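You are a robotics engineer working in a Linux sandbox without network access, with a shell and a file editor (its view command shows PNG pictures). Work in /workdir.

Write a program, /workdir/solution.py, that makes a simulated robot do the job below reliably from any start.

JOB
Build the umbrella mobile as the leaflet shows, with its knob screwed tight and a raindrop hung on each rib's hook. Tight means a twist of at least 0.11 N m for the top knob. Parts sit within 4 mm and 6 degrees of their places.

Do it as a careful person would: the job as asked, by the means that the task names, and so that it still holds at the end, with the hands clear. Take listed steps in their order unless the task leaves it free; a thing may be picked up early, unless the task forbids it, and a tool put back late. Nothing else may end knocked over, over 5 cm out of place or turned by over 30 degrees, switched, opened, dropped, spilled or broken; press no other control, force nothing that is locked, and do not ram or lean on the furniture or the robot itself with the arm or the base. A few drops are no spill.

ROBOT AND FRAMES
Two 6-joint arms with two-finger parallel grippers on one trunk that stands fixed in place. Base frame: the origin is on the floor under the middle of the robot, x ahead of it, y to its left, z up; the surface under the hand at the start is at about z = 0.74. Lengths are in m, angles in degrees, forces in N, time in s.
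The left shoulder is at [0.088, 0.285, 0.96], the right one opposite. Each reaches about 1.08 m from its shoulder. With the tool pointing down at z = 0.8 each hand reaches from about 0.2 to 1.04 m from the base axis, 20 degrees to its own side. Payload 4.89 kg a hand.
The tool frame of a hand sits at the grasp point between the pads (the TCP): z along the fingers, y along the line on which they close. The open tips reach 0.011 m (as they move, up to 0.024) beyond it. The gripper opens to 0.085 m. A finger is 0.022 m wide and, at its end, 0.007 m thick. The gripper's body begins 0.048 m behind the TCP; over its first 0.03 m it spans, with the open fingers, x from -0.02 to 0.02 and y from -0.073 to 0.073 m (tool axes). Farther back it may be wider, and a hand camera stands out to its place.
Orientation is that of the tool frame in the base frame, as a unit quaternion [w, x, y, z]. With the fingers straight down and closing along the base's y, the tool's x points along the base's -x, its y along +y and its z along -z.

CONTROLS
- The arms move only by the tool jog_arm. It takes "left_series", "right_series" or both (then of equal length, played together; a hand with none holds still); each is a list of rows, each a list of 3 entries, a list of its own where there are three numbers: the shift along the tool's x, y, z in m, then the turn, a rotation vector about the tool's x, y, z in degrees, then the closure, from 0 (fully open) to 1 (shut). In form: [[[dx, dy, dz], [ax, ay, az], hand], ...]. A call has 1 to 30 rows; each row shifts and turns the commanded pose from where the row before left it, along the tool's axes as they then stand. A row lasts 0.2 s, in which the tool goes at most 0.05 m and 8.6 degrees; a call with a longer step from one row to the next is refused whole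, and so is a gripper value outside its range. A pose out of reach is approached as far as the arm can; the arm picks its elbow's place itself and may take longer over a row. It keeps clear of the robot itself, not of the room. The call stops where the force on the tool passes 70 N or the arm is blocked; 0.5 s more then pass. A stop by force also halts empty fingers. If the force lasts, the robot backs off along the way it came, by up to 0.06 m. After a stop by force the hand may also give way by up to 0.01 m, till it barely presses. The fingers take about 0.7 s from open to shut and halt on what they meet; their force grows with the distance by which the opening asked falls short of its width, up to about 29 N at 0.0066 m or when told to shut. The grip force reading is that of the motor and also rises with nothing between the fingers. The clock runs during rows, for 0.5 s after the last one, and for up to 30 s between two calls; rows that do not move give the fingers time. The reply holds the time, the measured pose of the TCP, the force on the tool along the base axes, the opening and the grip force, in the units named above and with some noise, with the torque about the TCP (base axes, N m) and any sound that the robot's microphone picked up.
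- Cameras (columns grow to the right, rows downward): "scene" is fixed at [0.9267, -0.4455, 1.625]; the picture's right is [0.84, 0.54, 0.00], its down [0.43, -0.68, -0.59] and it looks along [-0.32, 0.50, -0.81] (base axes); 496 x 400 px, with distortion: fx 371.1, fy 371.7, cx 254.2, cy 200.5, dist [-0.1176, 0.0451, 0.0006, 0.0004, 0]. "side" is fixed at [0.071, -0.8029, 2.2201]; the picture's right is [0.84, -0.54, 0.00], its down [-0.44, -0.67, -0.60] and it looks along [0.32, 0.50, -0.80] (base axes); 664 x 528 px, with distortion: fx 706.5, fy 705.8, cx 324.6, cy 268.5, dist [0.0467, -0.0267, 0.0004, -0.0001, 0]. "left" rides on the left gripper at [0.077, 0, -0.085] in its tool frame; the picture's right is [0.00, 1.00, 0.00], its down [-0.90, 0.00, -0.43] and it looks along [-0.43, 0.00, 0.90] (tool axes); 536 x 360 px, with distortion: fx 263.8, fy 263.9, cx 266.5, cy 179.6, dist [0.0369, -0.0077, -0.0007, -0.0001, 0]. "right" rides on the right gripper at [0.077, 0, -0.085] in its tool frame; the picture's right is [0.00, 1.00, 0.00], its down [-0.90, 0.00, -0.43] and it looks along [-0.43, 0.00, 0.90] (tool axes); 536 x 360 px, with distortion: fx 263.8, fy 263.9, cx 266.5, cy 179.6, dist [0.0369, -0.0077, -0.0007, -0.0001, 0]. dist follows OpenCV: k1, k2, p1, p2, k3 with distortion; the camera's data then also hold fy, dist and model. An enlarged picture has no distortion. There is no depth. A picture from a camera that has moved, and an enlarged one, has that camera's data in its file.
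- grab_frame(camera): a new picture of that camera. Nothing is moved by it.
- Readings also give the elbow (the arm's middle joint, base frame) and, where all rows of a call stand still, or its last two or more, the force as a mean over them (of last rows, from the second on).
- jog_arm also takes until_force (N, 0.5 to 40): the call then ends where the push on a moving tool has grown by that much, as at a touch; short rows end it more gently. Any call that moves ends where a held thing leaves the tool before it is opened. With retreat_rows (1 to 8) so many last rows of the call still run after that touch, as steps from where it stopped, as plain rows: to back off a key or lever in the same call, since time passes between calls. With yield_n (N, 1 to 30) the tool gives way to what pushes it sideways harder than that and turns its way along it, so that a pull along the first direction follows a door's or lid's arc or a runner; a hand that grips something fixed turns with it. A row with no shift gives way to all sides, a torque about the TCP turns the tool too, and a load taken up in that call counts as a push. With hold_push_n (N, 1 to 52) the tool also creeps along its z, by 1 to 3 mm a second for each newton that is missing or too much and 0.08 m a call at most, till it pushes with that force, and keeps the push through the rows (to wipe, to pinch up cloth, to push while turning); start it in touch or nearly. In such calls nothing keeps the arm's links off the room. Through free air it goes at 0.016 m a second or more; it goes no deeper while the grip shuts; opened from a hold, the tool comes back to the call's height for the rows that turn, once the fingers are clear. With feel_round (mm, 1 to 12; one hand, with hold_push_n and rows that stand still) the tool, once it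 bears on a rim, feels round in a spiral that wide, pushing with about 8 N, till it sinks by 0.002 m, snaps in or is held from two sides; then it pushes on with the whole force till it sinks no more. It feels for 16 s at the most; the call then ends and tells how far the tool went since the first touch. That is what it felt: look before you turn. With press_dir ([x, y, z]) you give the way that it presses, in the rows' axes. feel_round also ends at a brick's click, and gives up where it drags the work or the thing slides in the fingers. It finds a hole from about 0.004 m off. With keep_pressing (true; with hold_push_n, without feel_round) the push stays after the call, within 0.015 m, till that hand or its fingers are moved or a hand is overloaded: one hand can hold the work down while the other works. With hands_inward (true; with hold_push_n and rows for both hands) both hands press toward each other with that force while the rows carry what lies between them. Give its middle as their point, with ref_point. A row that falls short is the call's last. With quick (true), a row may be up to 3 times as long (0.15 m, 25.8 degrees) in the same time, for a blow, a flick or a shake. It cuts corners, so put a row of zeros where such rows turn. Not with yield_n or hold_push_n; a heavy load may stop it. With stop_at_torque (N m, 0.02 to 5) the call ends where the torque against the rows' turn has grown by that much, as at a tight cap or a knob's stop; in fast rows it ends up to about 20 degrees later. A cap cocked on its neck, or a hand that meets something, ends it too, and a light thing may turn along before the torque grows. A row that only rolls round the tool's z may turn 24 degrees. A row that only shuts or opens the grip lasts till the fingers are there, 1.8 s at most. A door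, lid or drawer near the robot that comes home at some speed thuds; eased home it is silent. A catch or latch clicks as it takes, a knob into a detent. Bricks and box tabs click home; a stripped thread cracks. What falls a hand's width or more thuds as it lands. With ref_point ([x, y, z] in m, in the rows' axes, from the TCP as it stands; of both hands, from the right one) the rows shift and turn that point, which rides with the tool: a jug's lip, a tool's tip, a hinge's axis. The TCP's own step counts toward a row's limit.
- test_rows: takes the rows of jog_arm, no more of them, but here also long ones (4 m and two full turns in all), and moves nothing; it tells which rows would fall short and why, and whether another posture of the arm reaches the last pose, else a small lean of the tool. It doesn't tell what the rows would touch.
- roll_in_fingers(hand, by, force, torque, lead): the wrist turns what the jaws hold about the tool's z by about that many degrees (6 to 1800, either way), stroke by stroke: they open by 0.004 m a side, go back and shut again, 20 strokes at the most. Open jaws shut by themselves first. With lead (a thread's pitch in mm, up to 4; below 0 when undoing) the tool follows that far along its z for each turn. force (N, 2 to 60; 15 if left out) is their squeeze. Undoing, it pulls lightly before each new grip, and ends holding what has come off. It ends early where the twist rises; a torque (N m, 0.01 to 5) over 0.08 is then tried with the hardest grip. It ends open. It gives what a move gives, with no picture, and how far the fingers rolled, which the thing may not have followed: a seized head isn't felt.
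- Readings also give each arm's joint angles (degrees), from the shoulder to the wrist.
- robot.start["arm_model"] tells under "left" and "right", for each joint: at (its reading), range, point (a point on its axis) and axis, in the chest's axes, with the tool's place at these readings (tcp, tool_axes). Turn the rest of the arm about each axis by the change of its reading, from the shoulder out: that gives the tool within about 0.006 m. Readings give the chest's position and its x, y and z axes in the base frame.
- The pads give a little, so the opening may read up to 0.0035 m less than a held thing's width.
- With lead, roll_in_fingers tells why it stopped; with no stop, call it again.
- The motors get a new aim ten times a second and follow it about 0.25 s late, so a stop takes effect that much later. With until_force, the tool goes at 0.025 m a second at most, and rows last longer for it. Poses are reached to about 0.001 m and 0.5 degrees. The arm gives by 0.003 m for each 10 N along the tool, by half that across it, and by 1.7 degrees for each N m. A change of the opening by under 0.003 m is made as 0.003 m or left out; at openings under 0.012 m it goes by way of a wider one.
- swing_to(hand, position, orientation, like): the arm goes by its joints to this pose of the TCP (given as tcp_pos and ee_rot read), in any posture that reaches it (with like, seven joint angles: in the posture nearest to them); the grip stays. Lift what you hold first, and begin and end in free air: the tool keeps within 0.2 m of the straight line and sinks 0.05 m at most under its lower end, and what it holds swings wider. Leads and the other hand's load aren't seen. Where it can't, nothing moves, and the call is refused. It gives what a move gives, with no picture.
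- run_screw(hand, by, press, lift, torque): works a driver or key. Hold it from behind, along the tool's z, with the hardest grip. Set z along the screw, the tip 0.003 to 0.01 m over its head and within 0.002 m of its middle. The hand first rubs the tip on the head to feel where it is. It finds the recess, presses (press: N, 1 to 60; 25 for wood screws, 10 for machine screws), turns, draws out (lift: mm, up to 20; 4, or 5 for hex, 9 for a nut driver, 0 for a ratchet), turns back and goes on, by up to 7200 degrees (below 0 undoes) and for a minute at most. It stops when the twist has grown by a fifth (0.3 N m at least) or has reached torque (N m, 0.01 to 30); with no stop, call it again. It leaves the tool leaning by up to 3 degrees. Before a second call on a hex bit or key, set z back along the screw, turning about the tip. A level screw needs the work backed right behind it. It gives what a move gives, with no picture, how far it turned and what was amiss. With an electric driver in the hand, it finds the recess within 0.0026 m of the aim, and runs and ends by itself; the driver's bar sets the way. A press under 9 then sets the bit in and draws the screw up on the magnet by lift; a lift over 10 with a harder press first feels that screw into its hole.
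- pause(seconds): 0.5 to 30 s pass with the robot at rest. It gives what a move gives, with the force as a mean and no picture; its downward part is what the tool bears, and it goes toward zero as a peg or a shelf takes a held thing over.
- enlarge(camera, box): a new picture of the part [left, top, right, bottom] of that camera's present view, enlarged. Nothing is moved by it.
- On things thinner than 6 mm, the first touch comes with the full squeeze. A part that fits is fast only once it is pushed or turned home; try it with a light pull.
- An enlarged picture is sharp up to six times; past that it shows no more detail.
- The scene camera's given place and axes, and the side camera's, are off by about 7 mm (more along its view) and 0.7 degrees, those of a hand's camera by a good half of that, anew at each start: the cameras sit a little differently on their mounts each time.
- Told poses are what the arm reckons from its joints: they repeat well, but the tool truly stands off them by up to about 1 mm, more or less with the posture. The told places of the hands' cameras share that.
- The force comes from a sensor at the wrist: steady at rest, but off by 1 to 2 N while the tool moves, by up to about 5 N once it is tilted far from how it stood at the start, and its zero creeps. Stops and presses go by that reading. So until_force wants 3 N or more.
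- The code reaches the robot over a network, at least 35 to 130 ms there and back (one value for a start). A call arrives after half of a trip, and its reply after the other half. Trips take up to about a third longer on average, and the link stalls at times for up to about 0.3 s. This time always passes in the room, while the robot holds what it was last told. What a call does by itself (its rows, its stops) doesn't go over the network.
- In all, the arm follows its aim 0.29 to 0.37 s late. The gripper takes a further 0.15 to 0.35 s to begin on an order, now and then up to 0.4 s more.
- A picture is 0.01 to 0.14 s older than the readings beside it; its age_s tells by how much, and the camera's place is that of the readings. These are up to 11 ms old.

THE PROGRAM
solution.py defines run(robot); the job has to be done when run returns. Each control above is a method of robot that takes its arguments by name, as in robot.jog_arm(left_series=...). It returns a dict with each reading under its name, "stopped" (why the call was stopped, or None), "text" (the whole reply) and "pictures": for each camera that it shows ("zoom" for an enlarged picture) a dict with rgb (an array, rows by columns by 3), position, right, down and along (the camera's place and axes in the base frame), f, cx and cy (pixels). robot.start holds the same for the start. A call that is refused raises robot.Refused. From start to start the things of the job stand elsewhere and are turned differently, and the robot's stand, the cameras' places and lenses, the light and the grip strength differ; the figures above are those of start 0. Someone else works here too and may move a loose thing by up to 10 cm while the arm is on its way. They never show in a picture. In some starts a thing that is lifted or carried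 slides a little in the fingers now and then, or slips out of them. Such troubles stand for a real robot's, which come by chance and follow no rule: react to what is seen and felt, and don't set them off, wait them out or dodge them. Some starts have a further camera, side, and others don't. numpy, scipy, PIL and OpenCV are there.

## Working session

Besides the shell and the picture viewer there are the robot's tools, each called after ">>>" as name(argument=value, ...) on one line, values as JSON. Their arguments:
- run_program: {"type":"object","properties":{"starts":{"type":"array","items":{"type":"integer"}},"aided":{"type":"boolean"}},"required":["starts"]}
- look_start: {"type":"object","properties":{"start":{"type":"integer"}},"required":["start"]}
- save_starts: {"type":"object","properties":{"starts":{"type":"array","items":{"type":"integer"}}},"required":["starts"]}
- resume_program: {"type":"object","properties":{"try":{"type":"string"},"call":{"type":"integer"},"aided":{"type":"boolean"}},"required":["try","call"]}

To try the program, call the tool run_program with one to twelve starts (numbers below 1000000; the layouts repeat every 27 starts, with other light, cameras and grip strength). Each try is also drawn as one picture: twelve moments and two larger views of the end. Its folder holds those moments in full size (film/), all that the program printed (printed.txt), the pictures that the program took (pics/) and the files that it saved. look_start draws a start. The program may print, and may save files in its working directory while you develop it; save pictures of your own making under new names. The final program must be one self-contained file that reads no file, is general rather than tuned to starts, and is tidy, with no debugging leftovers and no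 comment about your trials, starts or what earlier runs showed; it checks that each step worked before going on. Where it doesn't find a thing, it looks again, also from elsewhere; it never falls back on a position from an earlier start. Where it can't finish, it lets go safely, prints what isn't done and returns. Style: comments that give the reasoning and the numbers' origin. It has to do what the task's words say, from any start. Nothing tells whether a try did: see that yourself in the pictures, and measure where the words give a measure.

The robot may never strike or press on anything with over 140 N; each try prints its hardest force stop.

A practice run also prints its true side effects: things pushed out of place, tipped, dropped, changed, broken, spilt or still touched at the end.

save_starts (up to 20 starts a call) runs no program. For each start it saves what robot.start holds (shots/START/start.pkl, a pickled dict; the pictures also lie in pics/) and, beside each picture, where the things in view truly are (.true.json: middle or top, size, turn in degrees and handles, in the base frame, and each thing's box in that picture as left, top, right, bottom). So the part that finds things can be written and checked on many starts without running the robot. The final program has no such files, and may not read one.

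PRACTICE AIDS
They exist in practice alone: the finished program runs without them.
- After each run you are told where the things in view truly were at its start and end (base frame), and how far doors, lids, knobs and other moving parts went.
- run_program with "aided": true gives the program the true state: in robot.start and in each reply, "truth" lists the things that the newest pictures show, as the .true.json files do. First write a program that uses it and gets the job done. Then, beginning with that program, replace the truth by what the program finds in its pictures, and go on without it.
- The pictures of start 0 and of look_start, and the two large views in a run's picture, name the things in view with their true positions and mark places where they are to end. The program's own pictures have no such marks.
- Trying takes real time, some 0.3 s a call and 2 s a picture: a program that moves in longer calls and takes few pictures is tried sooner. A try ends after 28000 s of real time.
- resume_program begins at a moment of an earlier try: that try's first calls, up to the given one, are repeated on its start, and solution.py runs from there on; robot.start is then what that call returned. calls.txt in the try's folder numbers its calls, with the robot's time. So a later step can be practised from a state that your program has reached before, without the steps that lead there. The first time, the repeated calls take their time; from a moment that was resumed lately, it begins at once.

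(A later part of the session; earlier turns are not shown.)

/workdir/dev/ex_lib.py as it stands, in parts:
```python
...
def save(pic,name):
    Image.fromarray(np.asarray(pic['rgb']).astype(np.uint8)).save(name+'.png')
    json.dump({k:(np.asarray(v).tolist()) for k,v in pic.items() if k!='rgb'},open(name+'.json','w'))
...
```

View /workdir/v/e1.png

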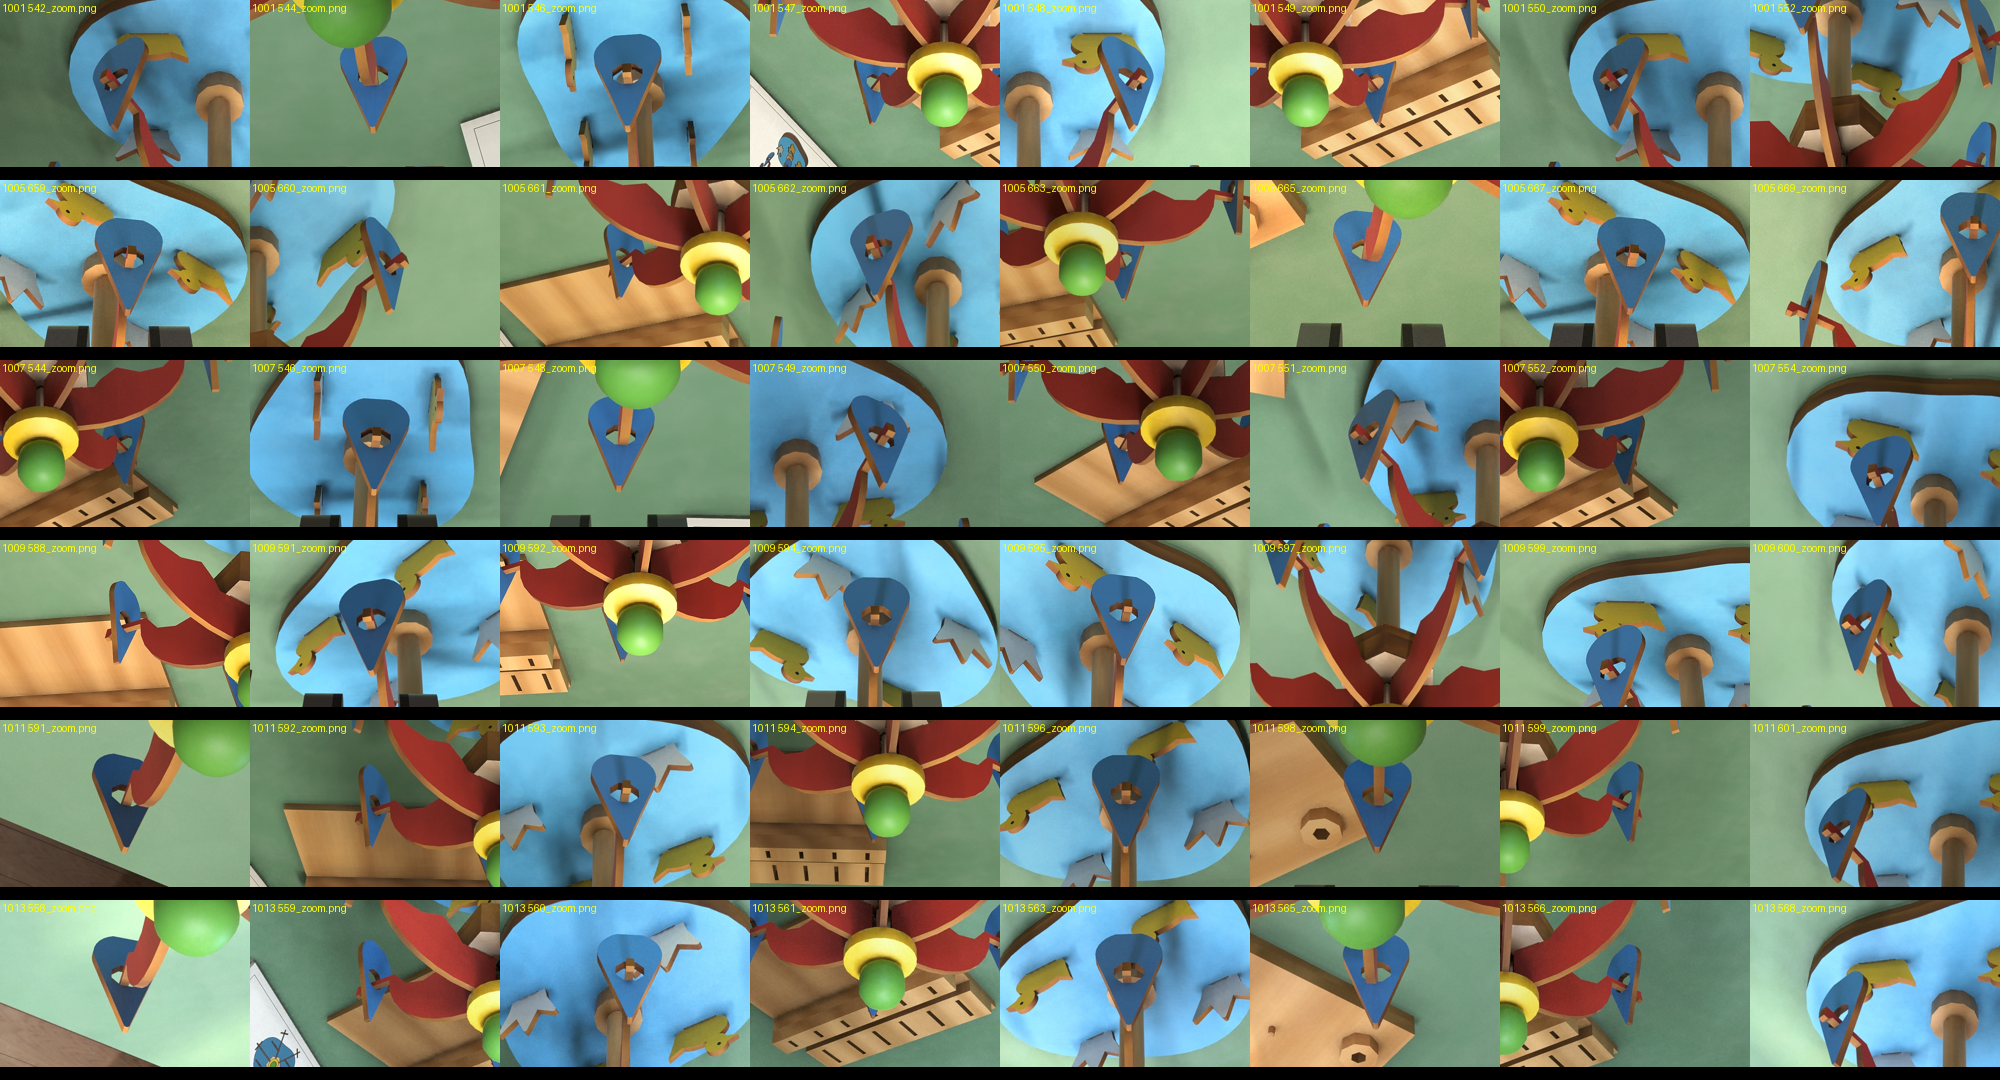

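View /workdir/v/e2.png

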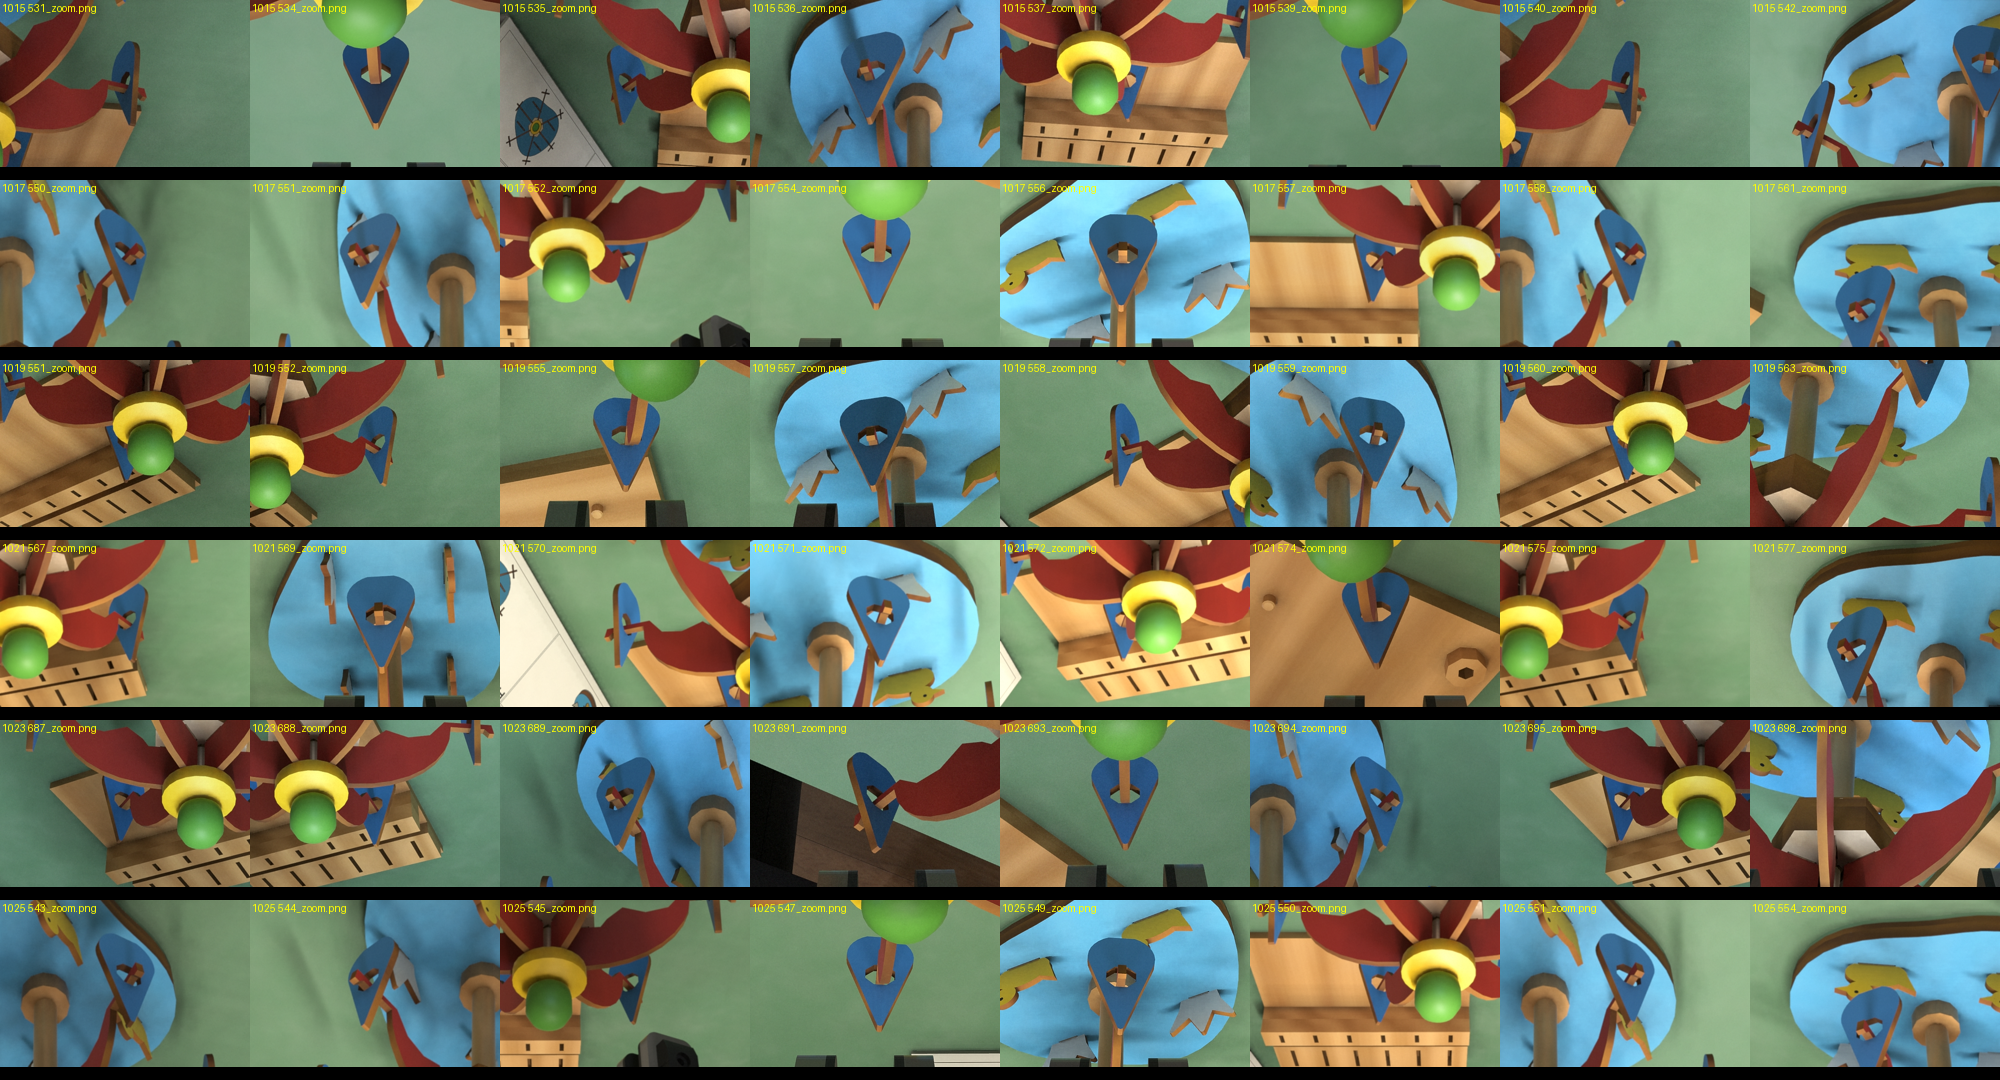

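```bash
cd /workdir && cat > dev/strip.py <<'EOF'
import sys, glob, os
from PIL import Image, ImageDraw
d, lo, hi = sys.argv[1], int(sys.argv[2]), int(sys.argv[3])
sel = [p for p in sorted(glob.glob(f'runs/{d}/pics/*.png')) if lo <= int(os.path.basename(p)[:3]) <= hi]
W, H, C = 280, 190, 7
im = Image.new('RGB', (W * C, H * -(-len(sel) // C))); dr = ImageDraw.Draw(im)
for i, p in enumerate(sel):
    a = Image.open(p).convert('RGB'); a.thumbnail((W, H)); im.paste(a, (i % C * W, i // C * H))
    dr.text((i % C * W + 2, i // C * H + 2), os.path.basename(p), fill='yellow')
im.save(sys.argv[4])
EOF
python3 dev/strip.py 040_start1005 455 600 v/e1.png; grep -n roll_in runs/040_start1023/calls.txt; python3 dev/strip.py 040_start1023 415 535 v/e2.png; sed -n 262,300p src/60_job.py
```

```text
480:480 1094.0 s roll_in_fingers
481:481 1158.4 s roll_in_fingers
482:482 1195.2 s roll_in_fingers
        self.watch(watcher, arm.aim[2, 3])
        points = carry(arm.pose @ part.pose, part.kind.solid)
        view = watcher.look(points, 30)
        view.displace(-arm.bias)
        if not by_faces:
            return [view, arm.look(points, 15)]
        # The arms agree to a millimetre or two only. A pad that shows clearly before a plate tells by how much.
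        near_pad = pad(np.sign(carry(inv(arm.pose), place(view.pose))[1]), part.kind.models[0].paint)
        seen, share = refit([view], [near_pad], arm.pose, (1, 0, 1, 0, 0, 0), (3, 1.5, 0.8))
        log("pad", as_nudge(inv(arm.pose) @ seen), share)  # DEV
        if share.min() > 0.2:
            arm.bias = arm.bias + place(seen) - place(arm.pose)
            view.displace(place(arm.pose) - place(seen))
        return [view]

    def inspect(self, arm, part):
        """Measures how the part really sits in the fingers."""
        kind = part.kind
        by_faces = kind.flat and abs(part.pose[1, 1]) > 0.7
        views = self.present(arm, part, by_faces)
        tool = arm.pose @ at(z=15)          # the middle of the pads
        play = np.array(part.play) * (1, 0, 1, 0, 1, 0) if by_faces else np.maximum(part.play, (0, 0.3, 0, 0.5, 0, 0))

        def best_of(starts):
            # A part that was gathered up may also be the other way up than it seemed where it lay.
            fits = []
            for within in (at(z=-15) @ part.pose @ aspect for aspect in kind.aspects[:2 if part.play[3] else 1]):
                for start in starts:
                    new, shares = refit(views, kind.models, tool, play, (6, 3, 1.5, 0.8), start, within)
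                    # The first is what is expected, and gives way only to a clearly better fit.
                    weight = evidence(views, kind.models, new @ within, shares + 0.05 * (not fits))
                    fits.append((weight, new @ within, shares))
            return max(fits, key=lambda fit: fit[0])[1:]

        # A part that slides does so between the pads: mostly downward, and it may swing as it goes.
        new, shares = best_of([(0, 0, z, 0, 0, 0) for z in (0, 6, 12)])
        if shares.max() < 0.45:
            starts = [(x, 0, z, 0, pitch, 0)
                      for x in (0, -8, 8) for z in range(-6, 25, 6) for pitch in range(-30, 31, 15)]
```

View /workdir/v/e1.png

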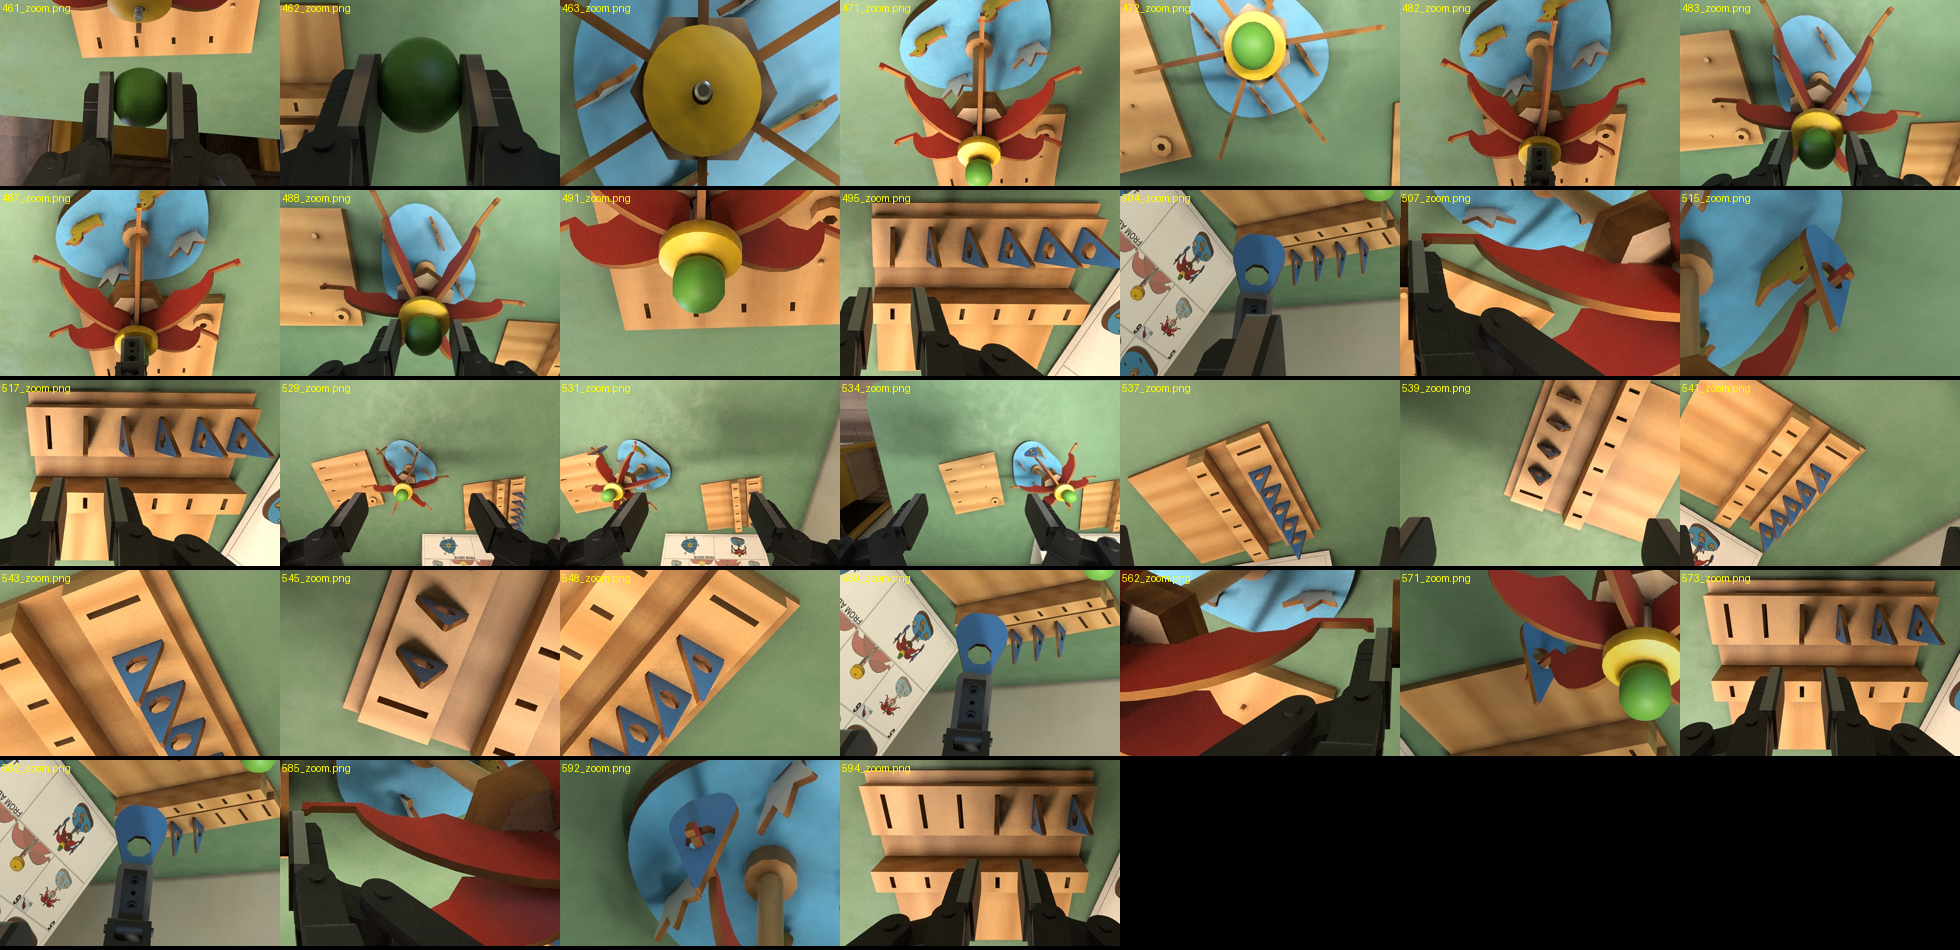

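View /workdir/v/e2.png

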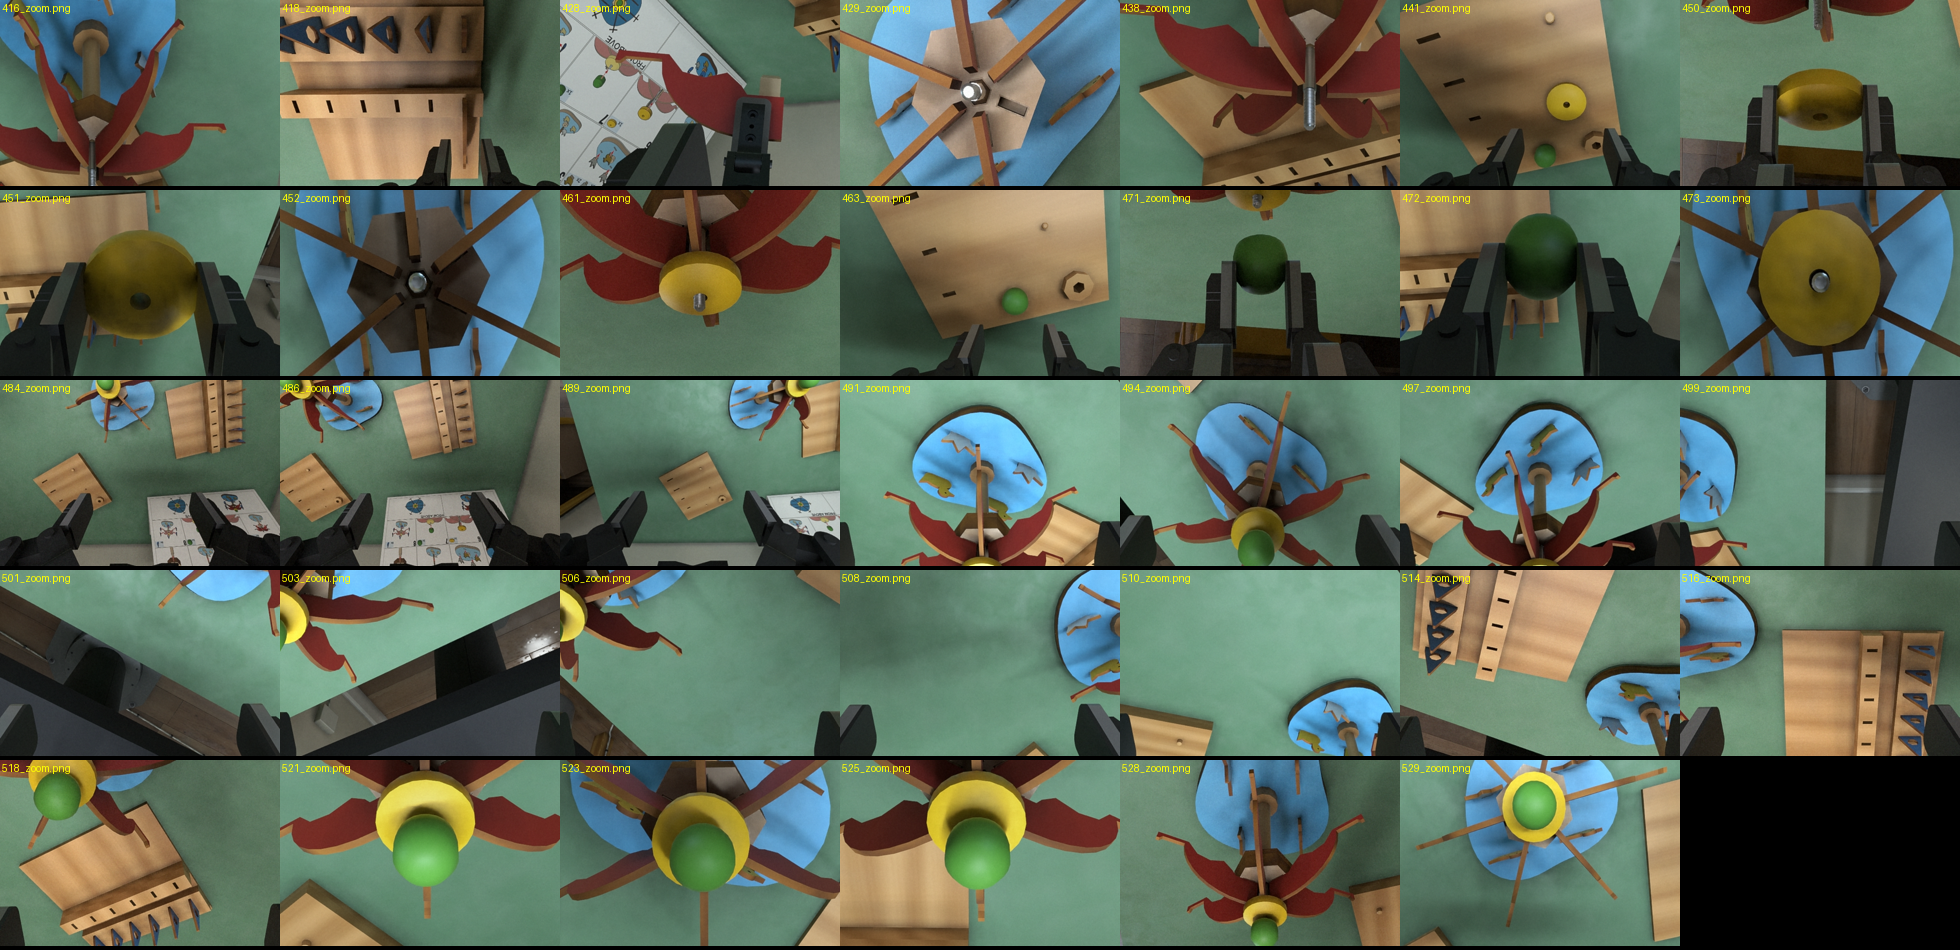

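```bash
cd /workdir && cat src/40_arm.py; cat dev/hooks.py
```

```text
# ---------------------------------------------------------------------------
# An arm with its gripper and camera.
# ---------------------------------------------------------------------------

class Trouble(Exception):
    """A step has not worked."""


class Unseen(Trouble):
    """A part has been sought all over the table in vain."""


CAMERA = shift(0.077, 0, -0.085) @ turn(y=-25.5) @ turn(z=90)      # the hand's camera in the tool's frame


def sighting(point, distance, heading, dip):
    """The tool pose whose camera looks at point along this heading, dipping by this angle."""
    T = turn(z=heading) @ turn(y=dip - 64.5) @ DOWN
    return shift(*(point - carry(T @ CAMERA, [0, 0, distance]))) @ T


class Arm:
    """Moves one hand by poses in the base frame, and keeps track of what it holds."""

    def __init__(self, robot, name):
        self.robot, self.name, self.side = robot, name, 1 if name == "left" else -1
        self.shoulder = np.array([0.06, 0.42 * self.side, 0.96])
        self.mount, self.offset = np.eye(4), np.eye(4)      # corrections to the camera's and the arm's told place
        self.bias = np.zeros(3)                             # how far off the watching hand sees these fingers
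        self.load = None                                    # the part in the fingers
        self.exit = None                                    # the steps (m) that lead out of a tight place
        picture = robot.start["pictures"][name]
        self.f, self.centre = picture["f"], np.array([picture["cx"], picture["cy"]])
        self.size = np.array(picture["rgb"].shape[1::-1])
        self.read(robot.start)
        self.aim, self.closure = self.pose, 0.0

    def read(self, reply):
        """Takes this hand's readings from a reply."""
        w, x, y, z = reply[self.name + "_ee_rot"]
        T = shift(*reply[self.name + "_tcp_pos"])
        T[:3, :3] = Rotation.from_quat([x, y, z, w]).as_matrix()
        self.pose = self.offset @ T
        self.force = np.array(reply.get(self.name + "_mean force", reply[self.name + "_force"]))
        self.width = reply[self.name + "_grip_width"] / MM

    def shift_frame(self, offset):
        change, self.offset = offset @ inv(self.offset), offset
        self.aim, self.pose = change @ self.aim, change @ self.pose

    # From the arm model: the wrist's centre is 0.242 m behind the TCP and 0.133 m beside the plane
    # in which the arm bends; a link of 0.1 m leads to it from the end of the forearm, and upper arm
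    # and forearm are 0.817 m together, of which 0.812 m leave the elbow slightly bent.

    def heading(self, T):
        """The bearing of the arm's plane with the tool at T."""
        wrist = (carry(T, [0, 0, -0.242]) - self.shoulder)[:2]
        return bearing(wrist) + self.side * np.degrees(np.arcsin(0.133 / max(np.linalg.norm(wrist), 0.15)))

    def joints(self, T):
        """The wrist's centre, the joint before it, the forearm's end and the elbow, with the tool at T."""
        across, wrist = turn(z=self.heading(T))[:3, 1], carry(T, [0, 0, -0.242])
        before = wrist - 0.1 * unit(np.cross(T[:3, 2], across))
        half = (before + 0.133 * self.side * across - self.shoulder) / 2
        bend = np.cross(unit(half), across) * np.sqrt(max((0.817 / 2) ** 2 - half @ half, 0))
        return np.array([wrist, before, self.shoulder + 2 * half, self.shoulder + half + bend])

    def reaches(self, T):
        return np.linalg.norm(self.joints(T)[2] - self.shoulder) < 0.812

    def eased(self, T):
        """T, with the fingers leaning away from the robot as far as it takes to reach it."""
        axis = -turn(z=self.heading(T))[:3, 1]
        for lean in np.arange(0, 45, 0.5):
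            leaning = about(place(T), turn(*lean * axis)) @ T
            if self.reaches(leaning):
                return leaning
        raise Trouble(f"the {self.name} hand cannot reach that far")

    def posture(self, T):
        """A pose as place, lean and yaw. The wrist rolls 175 degrees either way from the arm's
        heading, so the yaw is counted from there and a move never crosses the wrist's stop."""
        axis = np.cross(T[:3, 2], [0, 0, 1])
        lean = unit(axis) * np.degrees(np.arctan2(np.linalg.norm(axis), -T[2, 2]))
        middle = self.heading(T)
        return np.r_[place(T), lean, middle + wrap(yaw_of(turn(*-lean) @ T @ DOWN) - middle)]

    def roll(self, T):
        return self.posture(T)[6] - self.heading(T)

    def line(self, start, goal, stride):
        """Poses from start to goal, at most stride (mm) and a row's 8.6 degrees apart."""
        a, b = self.posture(start), self.posture(goal)
        n = int(max(np.linalg.norm((b - a)[:3]) / (stride * MM), np.linalg.norm((b - a)[3:]) / 8.4)) + 1
        # Leaning to keep within reach adds to the turn, which may call for more rows.
        for _ in range(12):
            poses = [self.eased(shift(*q[:3]) @ turn(*q[3:6]) @ turn(z=q[6]) @ DOWN)
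                     for q in np.linspace(a, b, n + 1)[1:]]
            if all(gap(p, q)[1] < 8.5 for p, q in zip([start] + poses, poses)):
                return poses
            n += 1 + n // 4
        raise Trouble(f"the {self.name} hand has no smooth way there")

    def jog(self, poses, **options):
        """Plays the poses as rows. Returns why the robot stopped, if it did."""
        steps = [as_nudge(inv(a) @ b) for a, b in zip([self.aim] + poses, poses)]
        rows = [[(s[:3] * MM).tolist(), s[3:].tolist(), self.closure] for s in steps]
        for i in range(0, len(rows), 30):
            reply = self.robot.jog_arm(**{self.name + "_series": rows[i:i + 30]}, **options)
            self.read(reply)
            stopped = reply["stopped"]
            self.aim = self.pose if stopped else poses[i:i + 30][-1]
            # The thinnest part reads 4 mm, empty fingers next to nothing.
            if self.load and (self.width < 1.5 or "left the tool" in (stopped or "")):
                raise Trouble(f"the {self.let_go('lost')} has slipped out of the fingers")
            if stopped:
                return stopped
        return None

    def let_go(self, state):
        """Notes that the part is no longer in the fingers, and where it left them."""
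        part, self.load = self.load, None
        part.state, part.pose = state, self.pose @ part.pose
        return part

    def move(self, *goals, stride=40):
        """Straight from goal to goal through free air. A still row keeps each corner sharp."""
        poses = [self.aim]
        for goal in goals:
            poses += self.line(poses[-1], goal, stride)
            poses += poses[-1:]
        stopped = self.jog(poses[1:] + poses[-1:])
        if stopped or np.any(gap(self.aim, self.pose) > (12, 4)):
            self.aim = self.pose
            raise Trouble(f"the {self.name} hand stopped on its way ({stopped or 'it fell short'})")
        # Rows are relative, so the pose that the robot holds has to be reckoned along. Of what is
        # missing, half a millimetre or degree at most is friction in the joints; the rest is that reckoning.
        miss = as_nudge(inv(self.aim) @ self.pose)
        self.aim = self.aim @ nudge(miss - np.clip(miss, -1, 1) / 2)

    def travel(self, goal, height):
        """Up to the given height, across, and down to the goal."""
        if np.any(gap(self.aim, goal) > (5, 2)):
            self.move(*[at_height(T, max(height, T[2, 3])) for T in (self.aim, goal)], goal)

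    def back_out(self):
        """Slowly out of a tight place, by the way noted for it or else straight up."""
        steps, self.exit = self.exit or [(0, 0, 0.035)], None
        self.move(*[shift(*step) @ self.aim for step in np.cumsum(steps, axis=0)], stride=10)

    def rise(self, height):
        if self.aim[2, 3] < height - 0.01:
            self.move(at_height(self.aim, height))

    def withdraw(self, height):
        """Clear of whatever the hand is at, and up to this height."""
        if self.exit or self.aim[2, 3] < height - 0.04:
            self.back_out()
        self.rise(height)

    def trim(self, goal, tip=(0, 0, 0)):
        """Moves to the goal, and on if friction leaves the tip (in the tool's frame) beside its place."""
        self.move(goal)
        for slack in (0.35, 0.5):
            miss = carry(goal, tip) - carry(self.pose, tip)
            if np.linalg.norm(miss[:2]) > slack * MM:
                self.move(shift(*miss) @ self.aim)

    def feel(self, goal, force, stride=3):
        """Toward the goal till the push has grown by force. Returns whether it has."""
        start = self.aim
        stopped = self.jog(self.line(start, goal, stride), until_force=force)
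        if stopped:
            way = unit(place(goal) - place(start))
            self.aim = shift(*way * (way @ (place(self.pose) - place(start)))) @ start
        return bool(stopped)

    def set_fingers(self, opening, now=True):
        """Opens to this width (mm), at once or along with the next move. Zero grips with full force."""
        self.closure = float(np.clip(1 - opening / 85, 0, 1))
        if now:
            self.jog([self.aim] * 2)

    def look(self, points=None, margin=10):
        """A picture, enlarged to hold the points with a margin (mm), at most six times."""
        low, high = np.zeros(2), self.size.astype(float)
        if points is not None:
            seen = carry(inv(self.pose @ CAMERA @ self.mount), points)
            depth = np.maximum(seen[:, 2:], 0.03)
            pixels, pad = self.centre + self.f * seen[:, :2] / depth, self.f * margin * MM / depth
            low = np.clip((pixels - pad).min(0), 0, self.size)
            high = np.clip((pixels + pad).max(0), 0, self.size)
        span = self.size * np.clip(np.max((high - low) / self.size), 1 / 6, 1)
        corner = np.clip((low + high - span) / 2, 0, self.size - span)
        reply = self.robot.enlarge(camera=self.name, box=[int(round(v)) for v in (*corner, *(corner + span))])
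        return View(reply["pictures"]["zoom"], self.offset, self.mount)


# ---- dev hooks ----
import json, pickle, traceback, time
from PIL import Image
np.set_printoptions(precision=2, suppress=True, linewidth=200)
_S = dict(n=0, calls=0, t=0.0, job=None, part=None)
def P(T): return '[%.4f %.4f %.4f yaw %.2f]' % (*place(T), yaw_of(T))
def log(*a):
    s = ' '.join('%.3g' % x if isinstance(x, (float, np.floating)) else str(x).replace('\n', '') for x in a)
    with open('log.txt', 'a') as f: f.write('c%d p%d t%.0f %s\n' % (_S['calls'], _S['n'], _S['t'], s))
class _Robot:
    def __init__(s, r):
        s._r = r; s.start = r.start; s.Refused = r.Refused
        if RESUME:
            s.start = dict(pictures={k: dict(f=1, cx=1, cy=1, rgb=np.zeros((2, 2, 3))) for k in ('left', 'right')})
            for k in ('left', 'right'): s.start.update({k + '_ee_rot': [0, 0, 1, 0], k + '_tcp_pos': [0, 0, 0], k + '_force': [0, 0, 0], k + '_grip_width': 0})
    def __getattr__(s, name):
        f = getattr(s._r, name)
        def call(**k):
            r = f(**k); _S['calls'] += 1; _S['t'] = r.get('time', _S['t']); _S['last'] = r
            with open('replies.txt', 'a') as o: o.write('c%d %s %s\n%s\n' % (_S['calls'], name, {a: b for a, b in k.items() if 'series' not in a}, r['text']))
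            if r.get('stopped') and 'until_force' not in k: log('STOPPED', name, r['stopped'])
            if 'heard' in r['text']: log('HEARD', r['text'][r['text'].index('heard'):][:60])
            return r
        return call
def _plain(o): return {k: v for k, v in vars(o).items() if k not in ('robot', 'left', 'right', 'arms', 'parts', 'load', 'rng')}
def _state(job):
    return dict(job=_plain(job), left=_plain(job.left), right=_plain(job.right), S={k: _S[k] for k in ('n', 'calls', 't')},
                counts=[(p.jams, p.misses) for p in job.parts], parts=[(p.state, p.pose, p.play) for p in job.parts], part=job.parts.index(_S['part']) if _S['part'] else None,
                loads=[job.parts.index(a.load) if a.load else None for a in job.arms])
_look = Arm.look
def look(self, *a, **k):
    v = _look(self, *a, **k); pic = _S['last']['pictures']['zoom']; _S['n'] += 1
    name = 'q%03d' % _S['n']
    Image.fromarray(np.asarray(pic['rgb']).astype(np.uint8)).save(name + '.png')
    d = _state(_S['job']); d.update(pic={k: x for k, x in pic.items() if k != 'rgb'}, pose=v.pose, arm=self.name, truth=_S['last'].get('truth'),
                                    by=[f.name for f in traceback.extract_stack() if f.name[0] != '<'][-2])
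    pickle.dump(d, open(name + '.pkl', 'wb'))
    return v
Arm.look = look
def checkpoint(job, part):
    _S['part'] = part
    pickle.dump(_state(job), open('state_%d.pkl' % _S['calls'], 'wb')); log('== checkpoint', part, part.state)
    if str(part) == STOP_AT: raise SystemExit
def _load(job, d):
    vars(job).update(d['job']); vars(job.left).update(d['left']); vars(job.right).update(d['right'])
    for p, (state, pose, play) in zip(job.parts, d['parts']): p.state, p.pose, p.play = state, pose, play
    for p, c in zip(job.parts, d.get('counts', [])): p.jams, p.misses = c
    for a, i in zip(job.arms, d['loads']): a.load = None if i is None else job.parts[i]
def restore(job):
    _S['job'] = job
    if RESUME:
        d = pickle.loads(RESUME); _load(job, d); _S.update(d['S'])
_run = run
def run(robot):
    try: _run(_Robot(robot))
    except SystemExit: pass
    except Exception: log('CRASH', traceback.format_exc()); print(''.join(traceback.format_exc().splitlines(True)[-5:]))
    log('END cpu', time.process_time())
```

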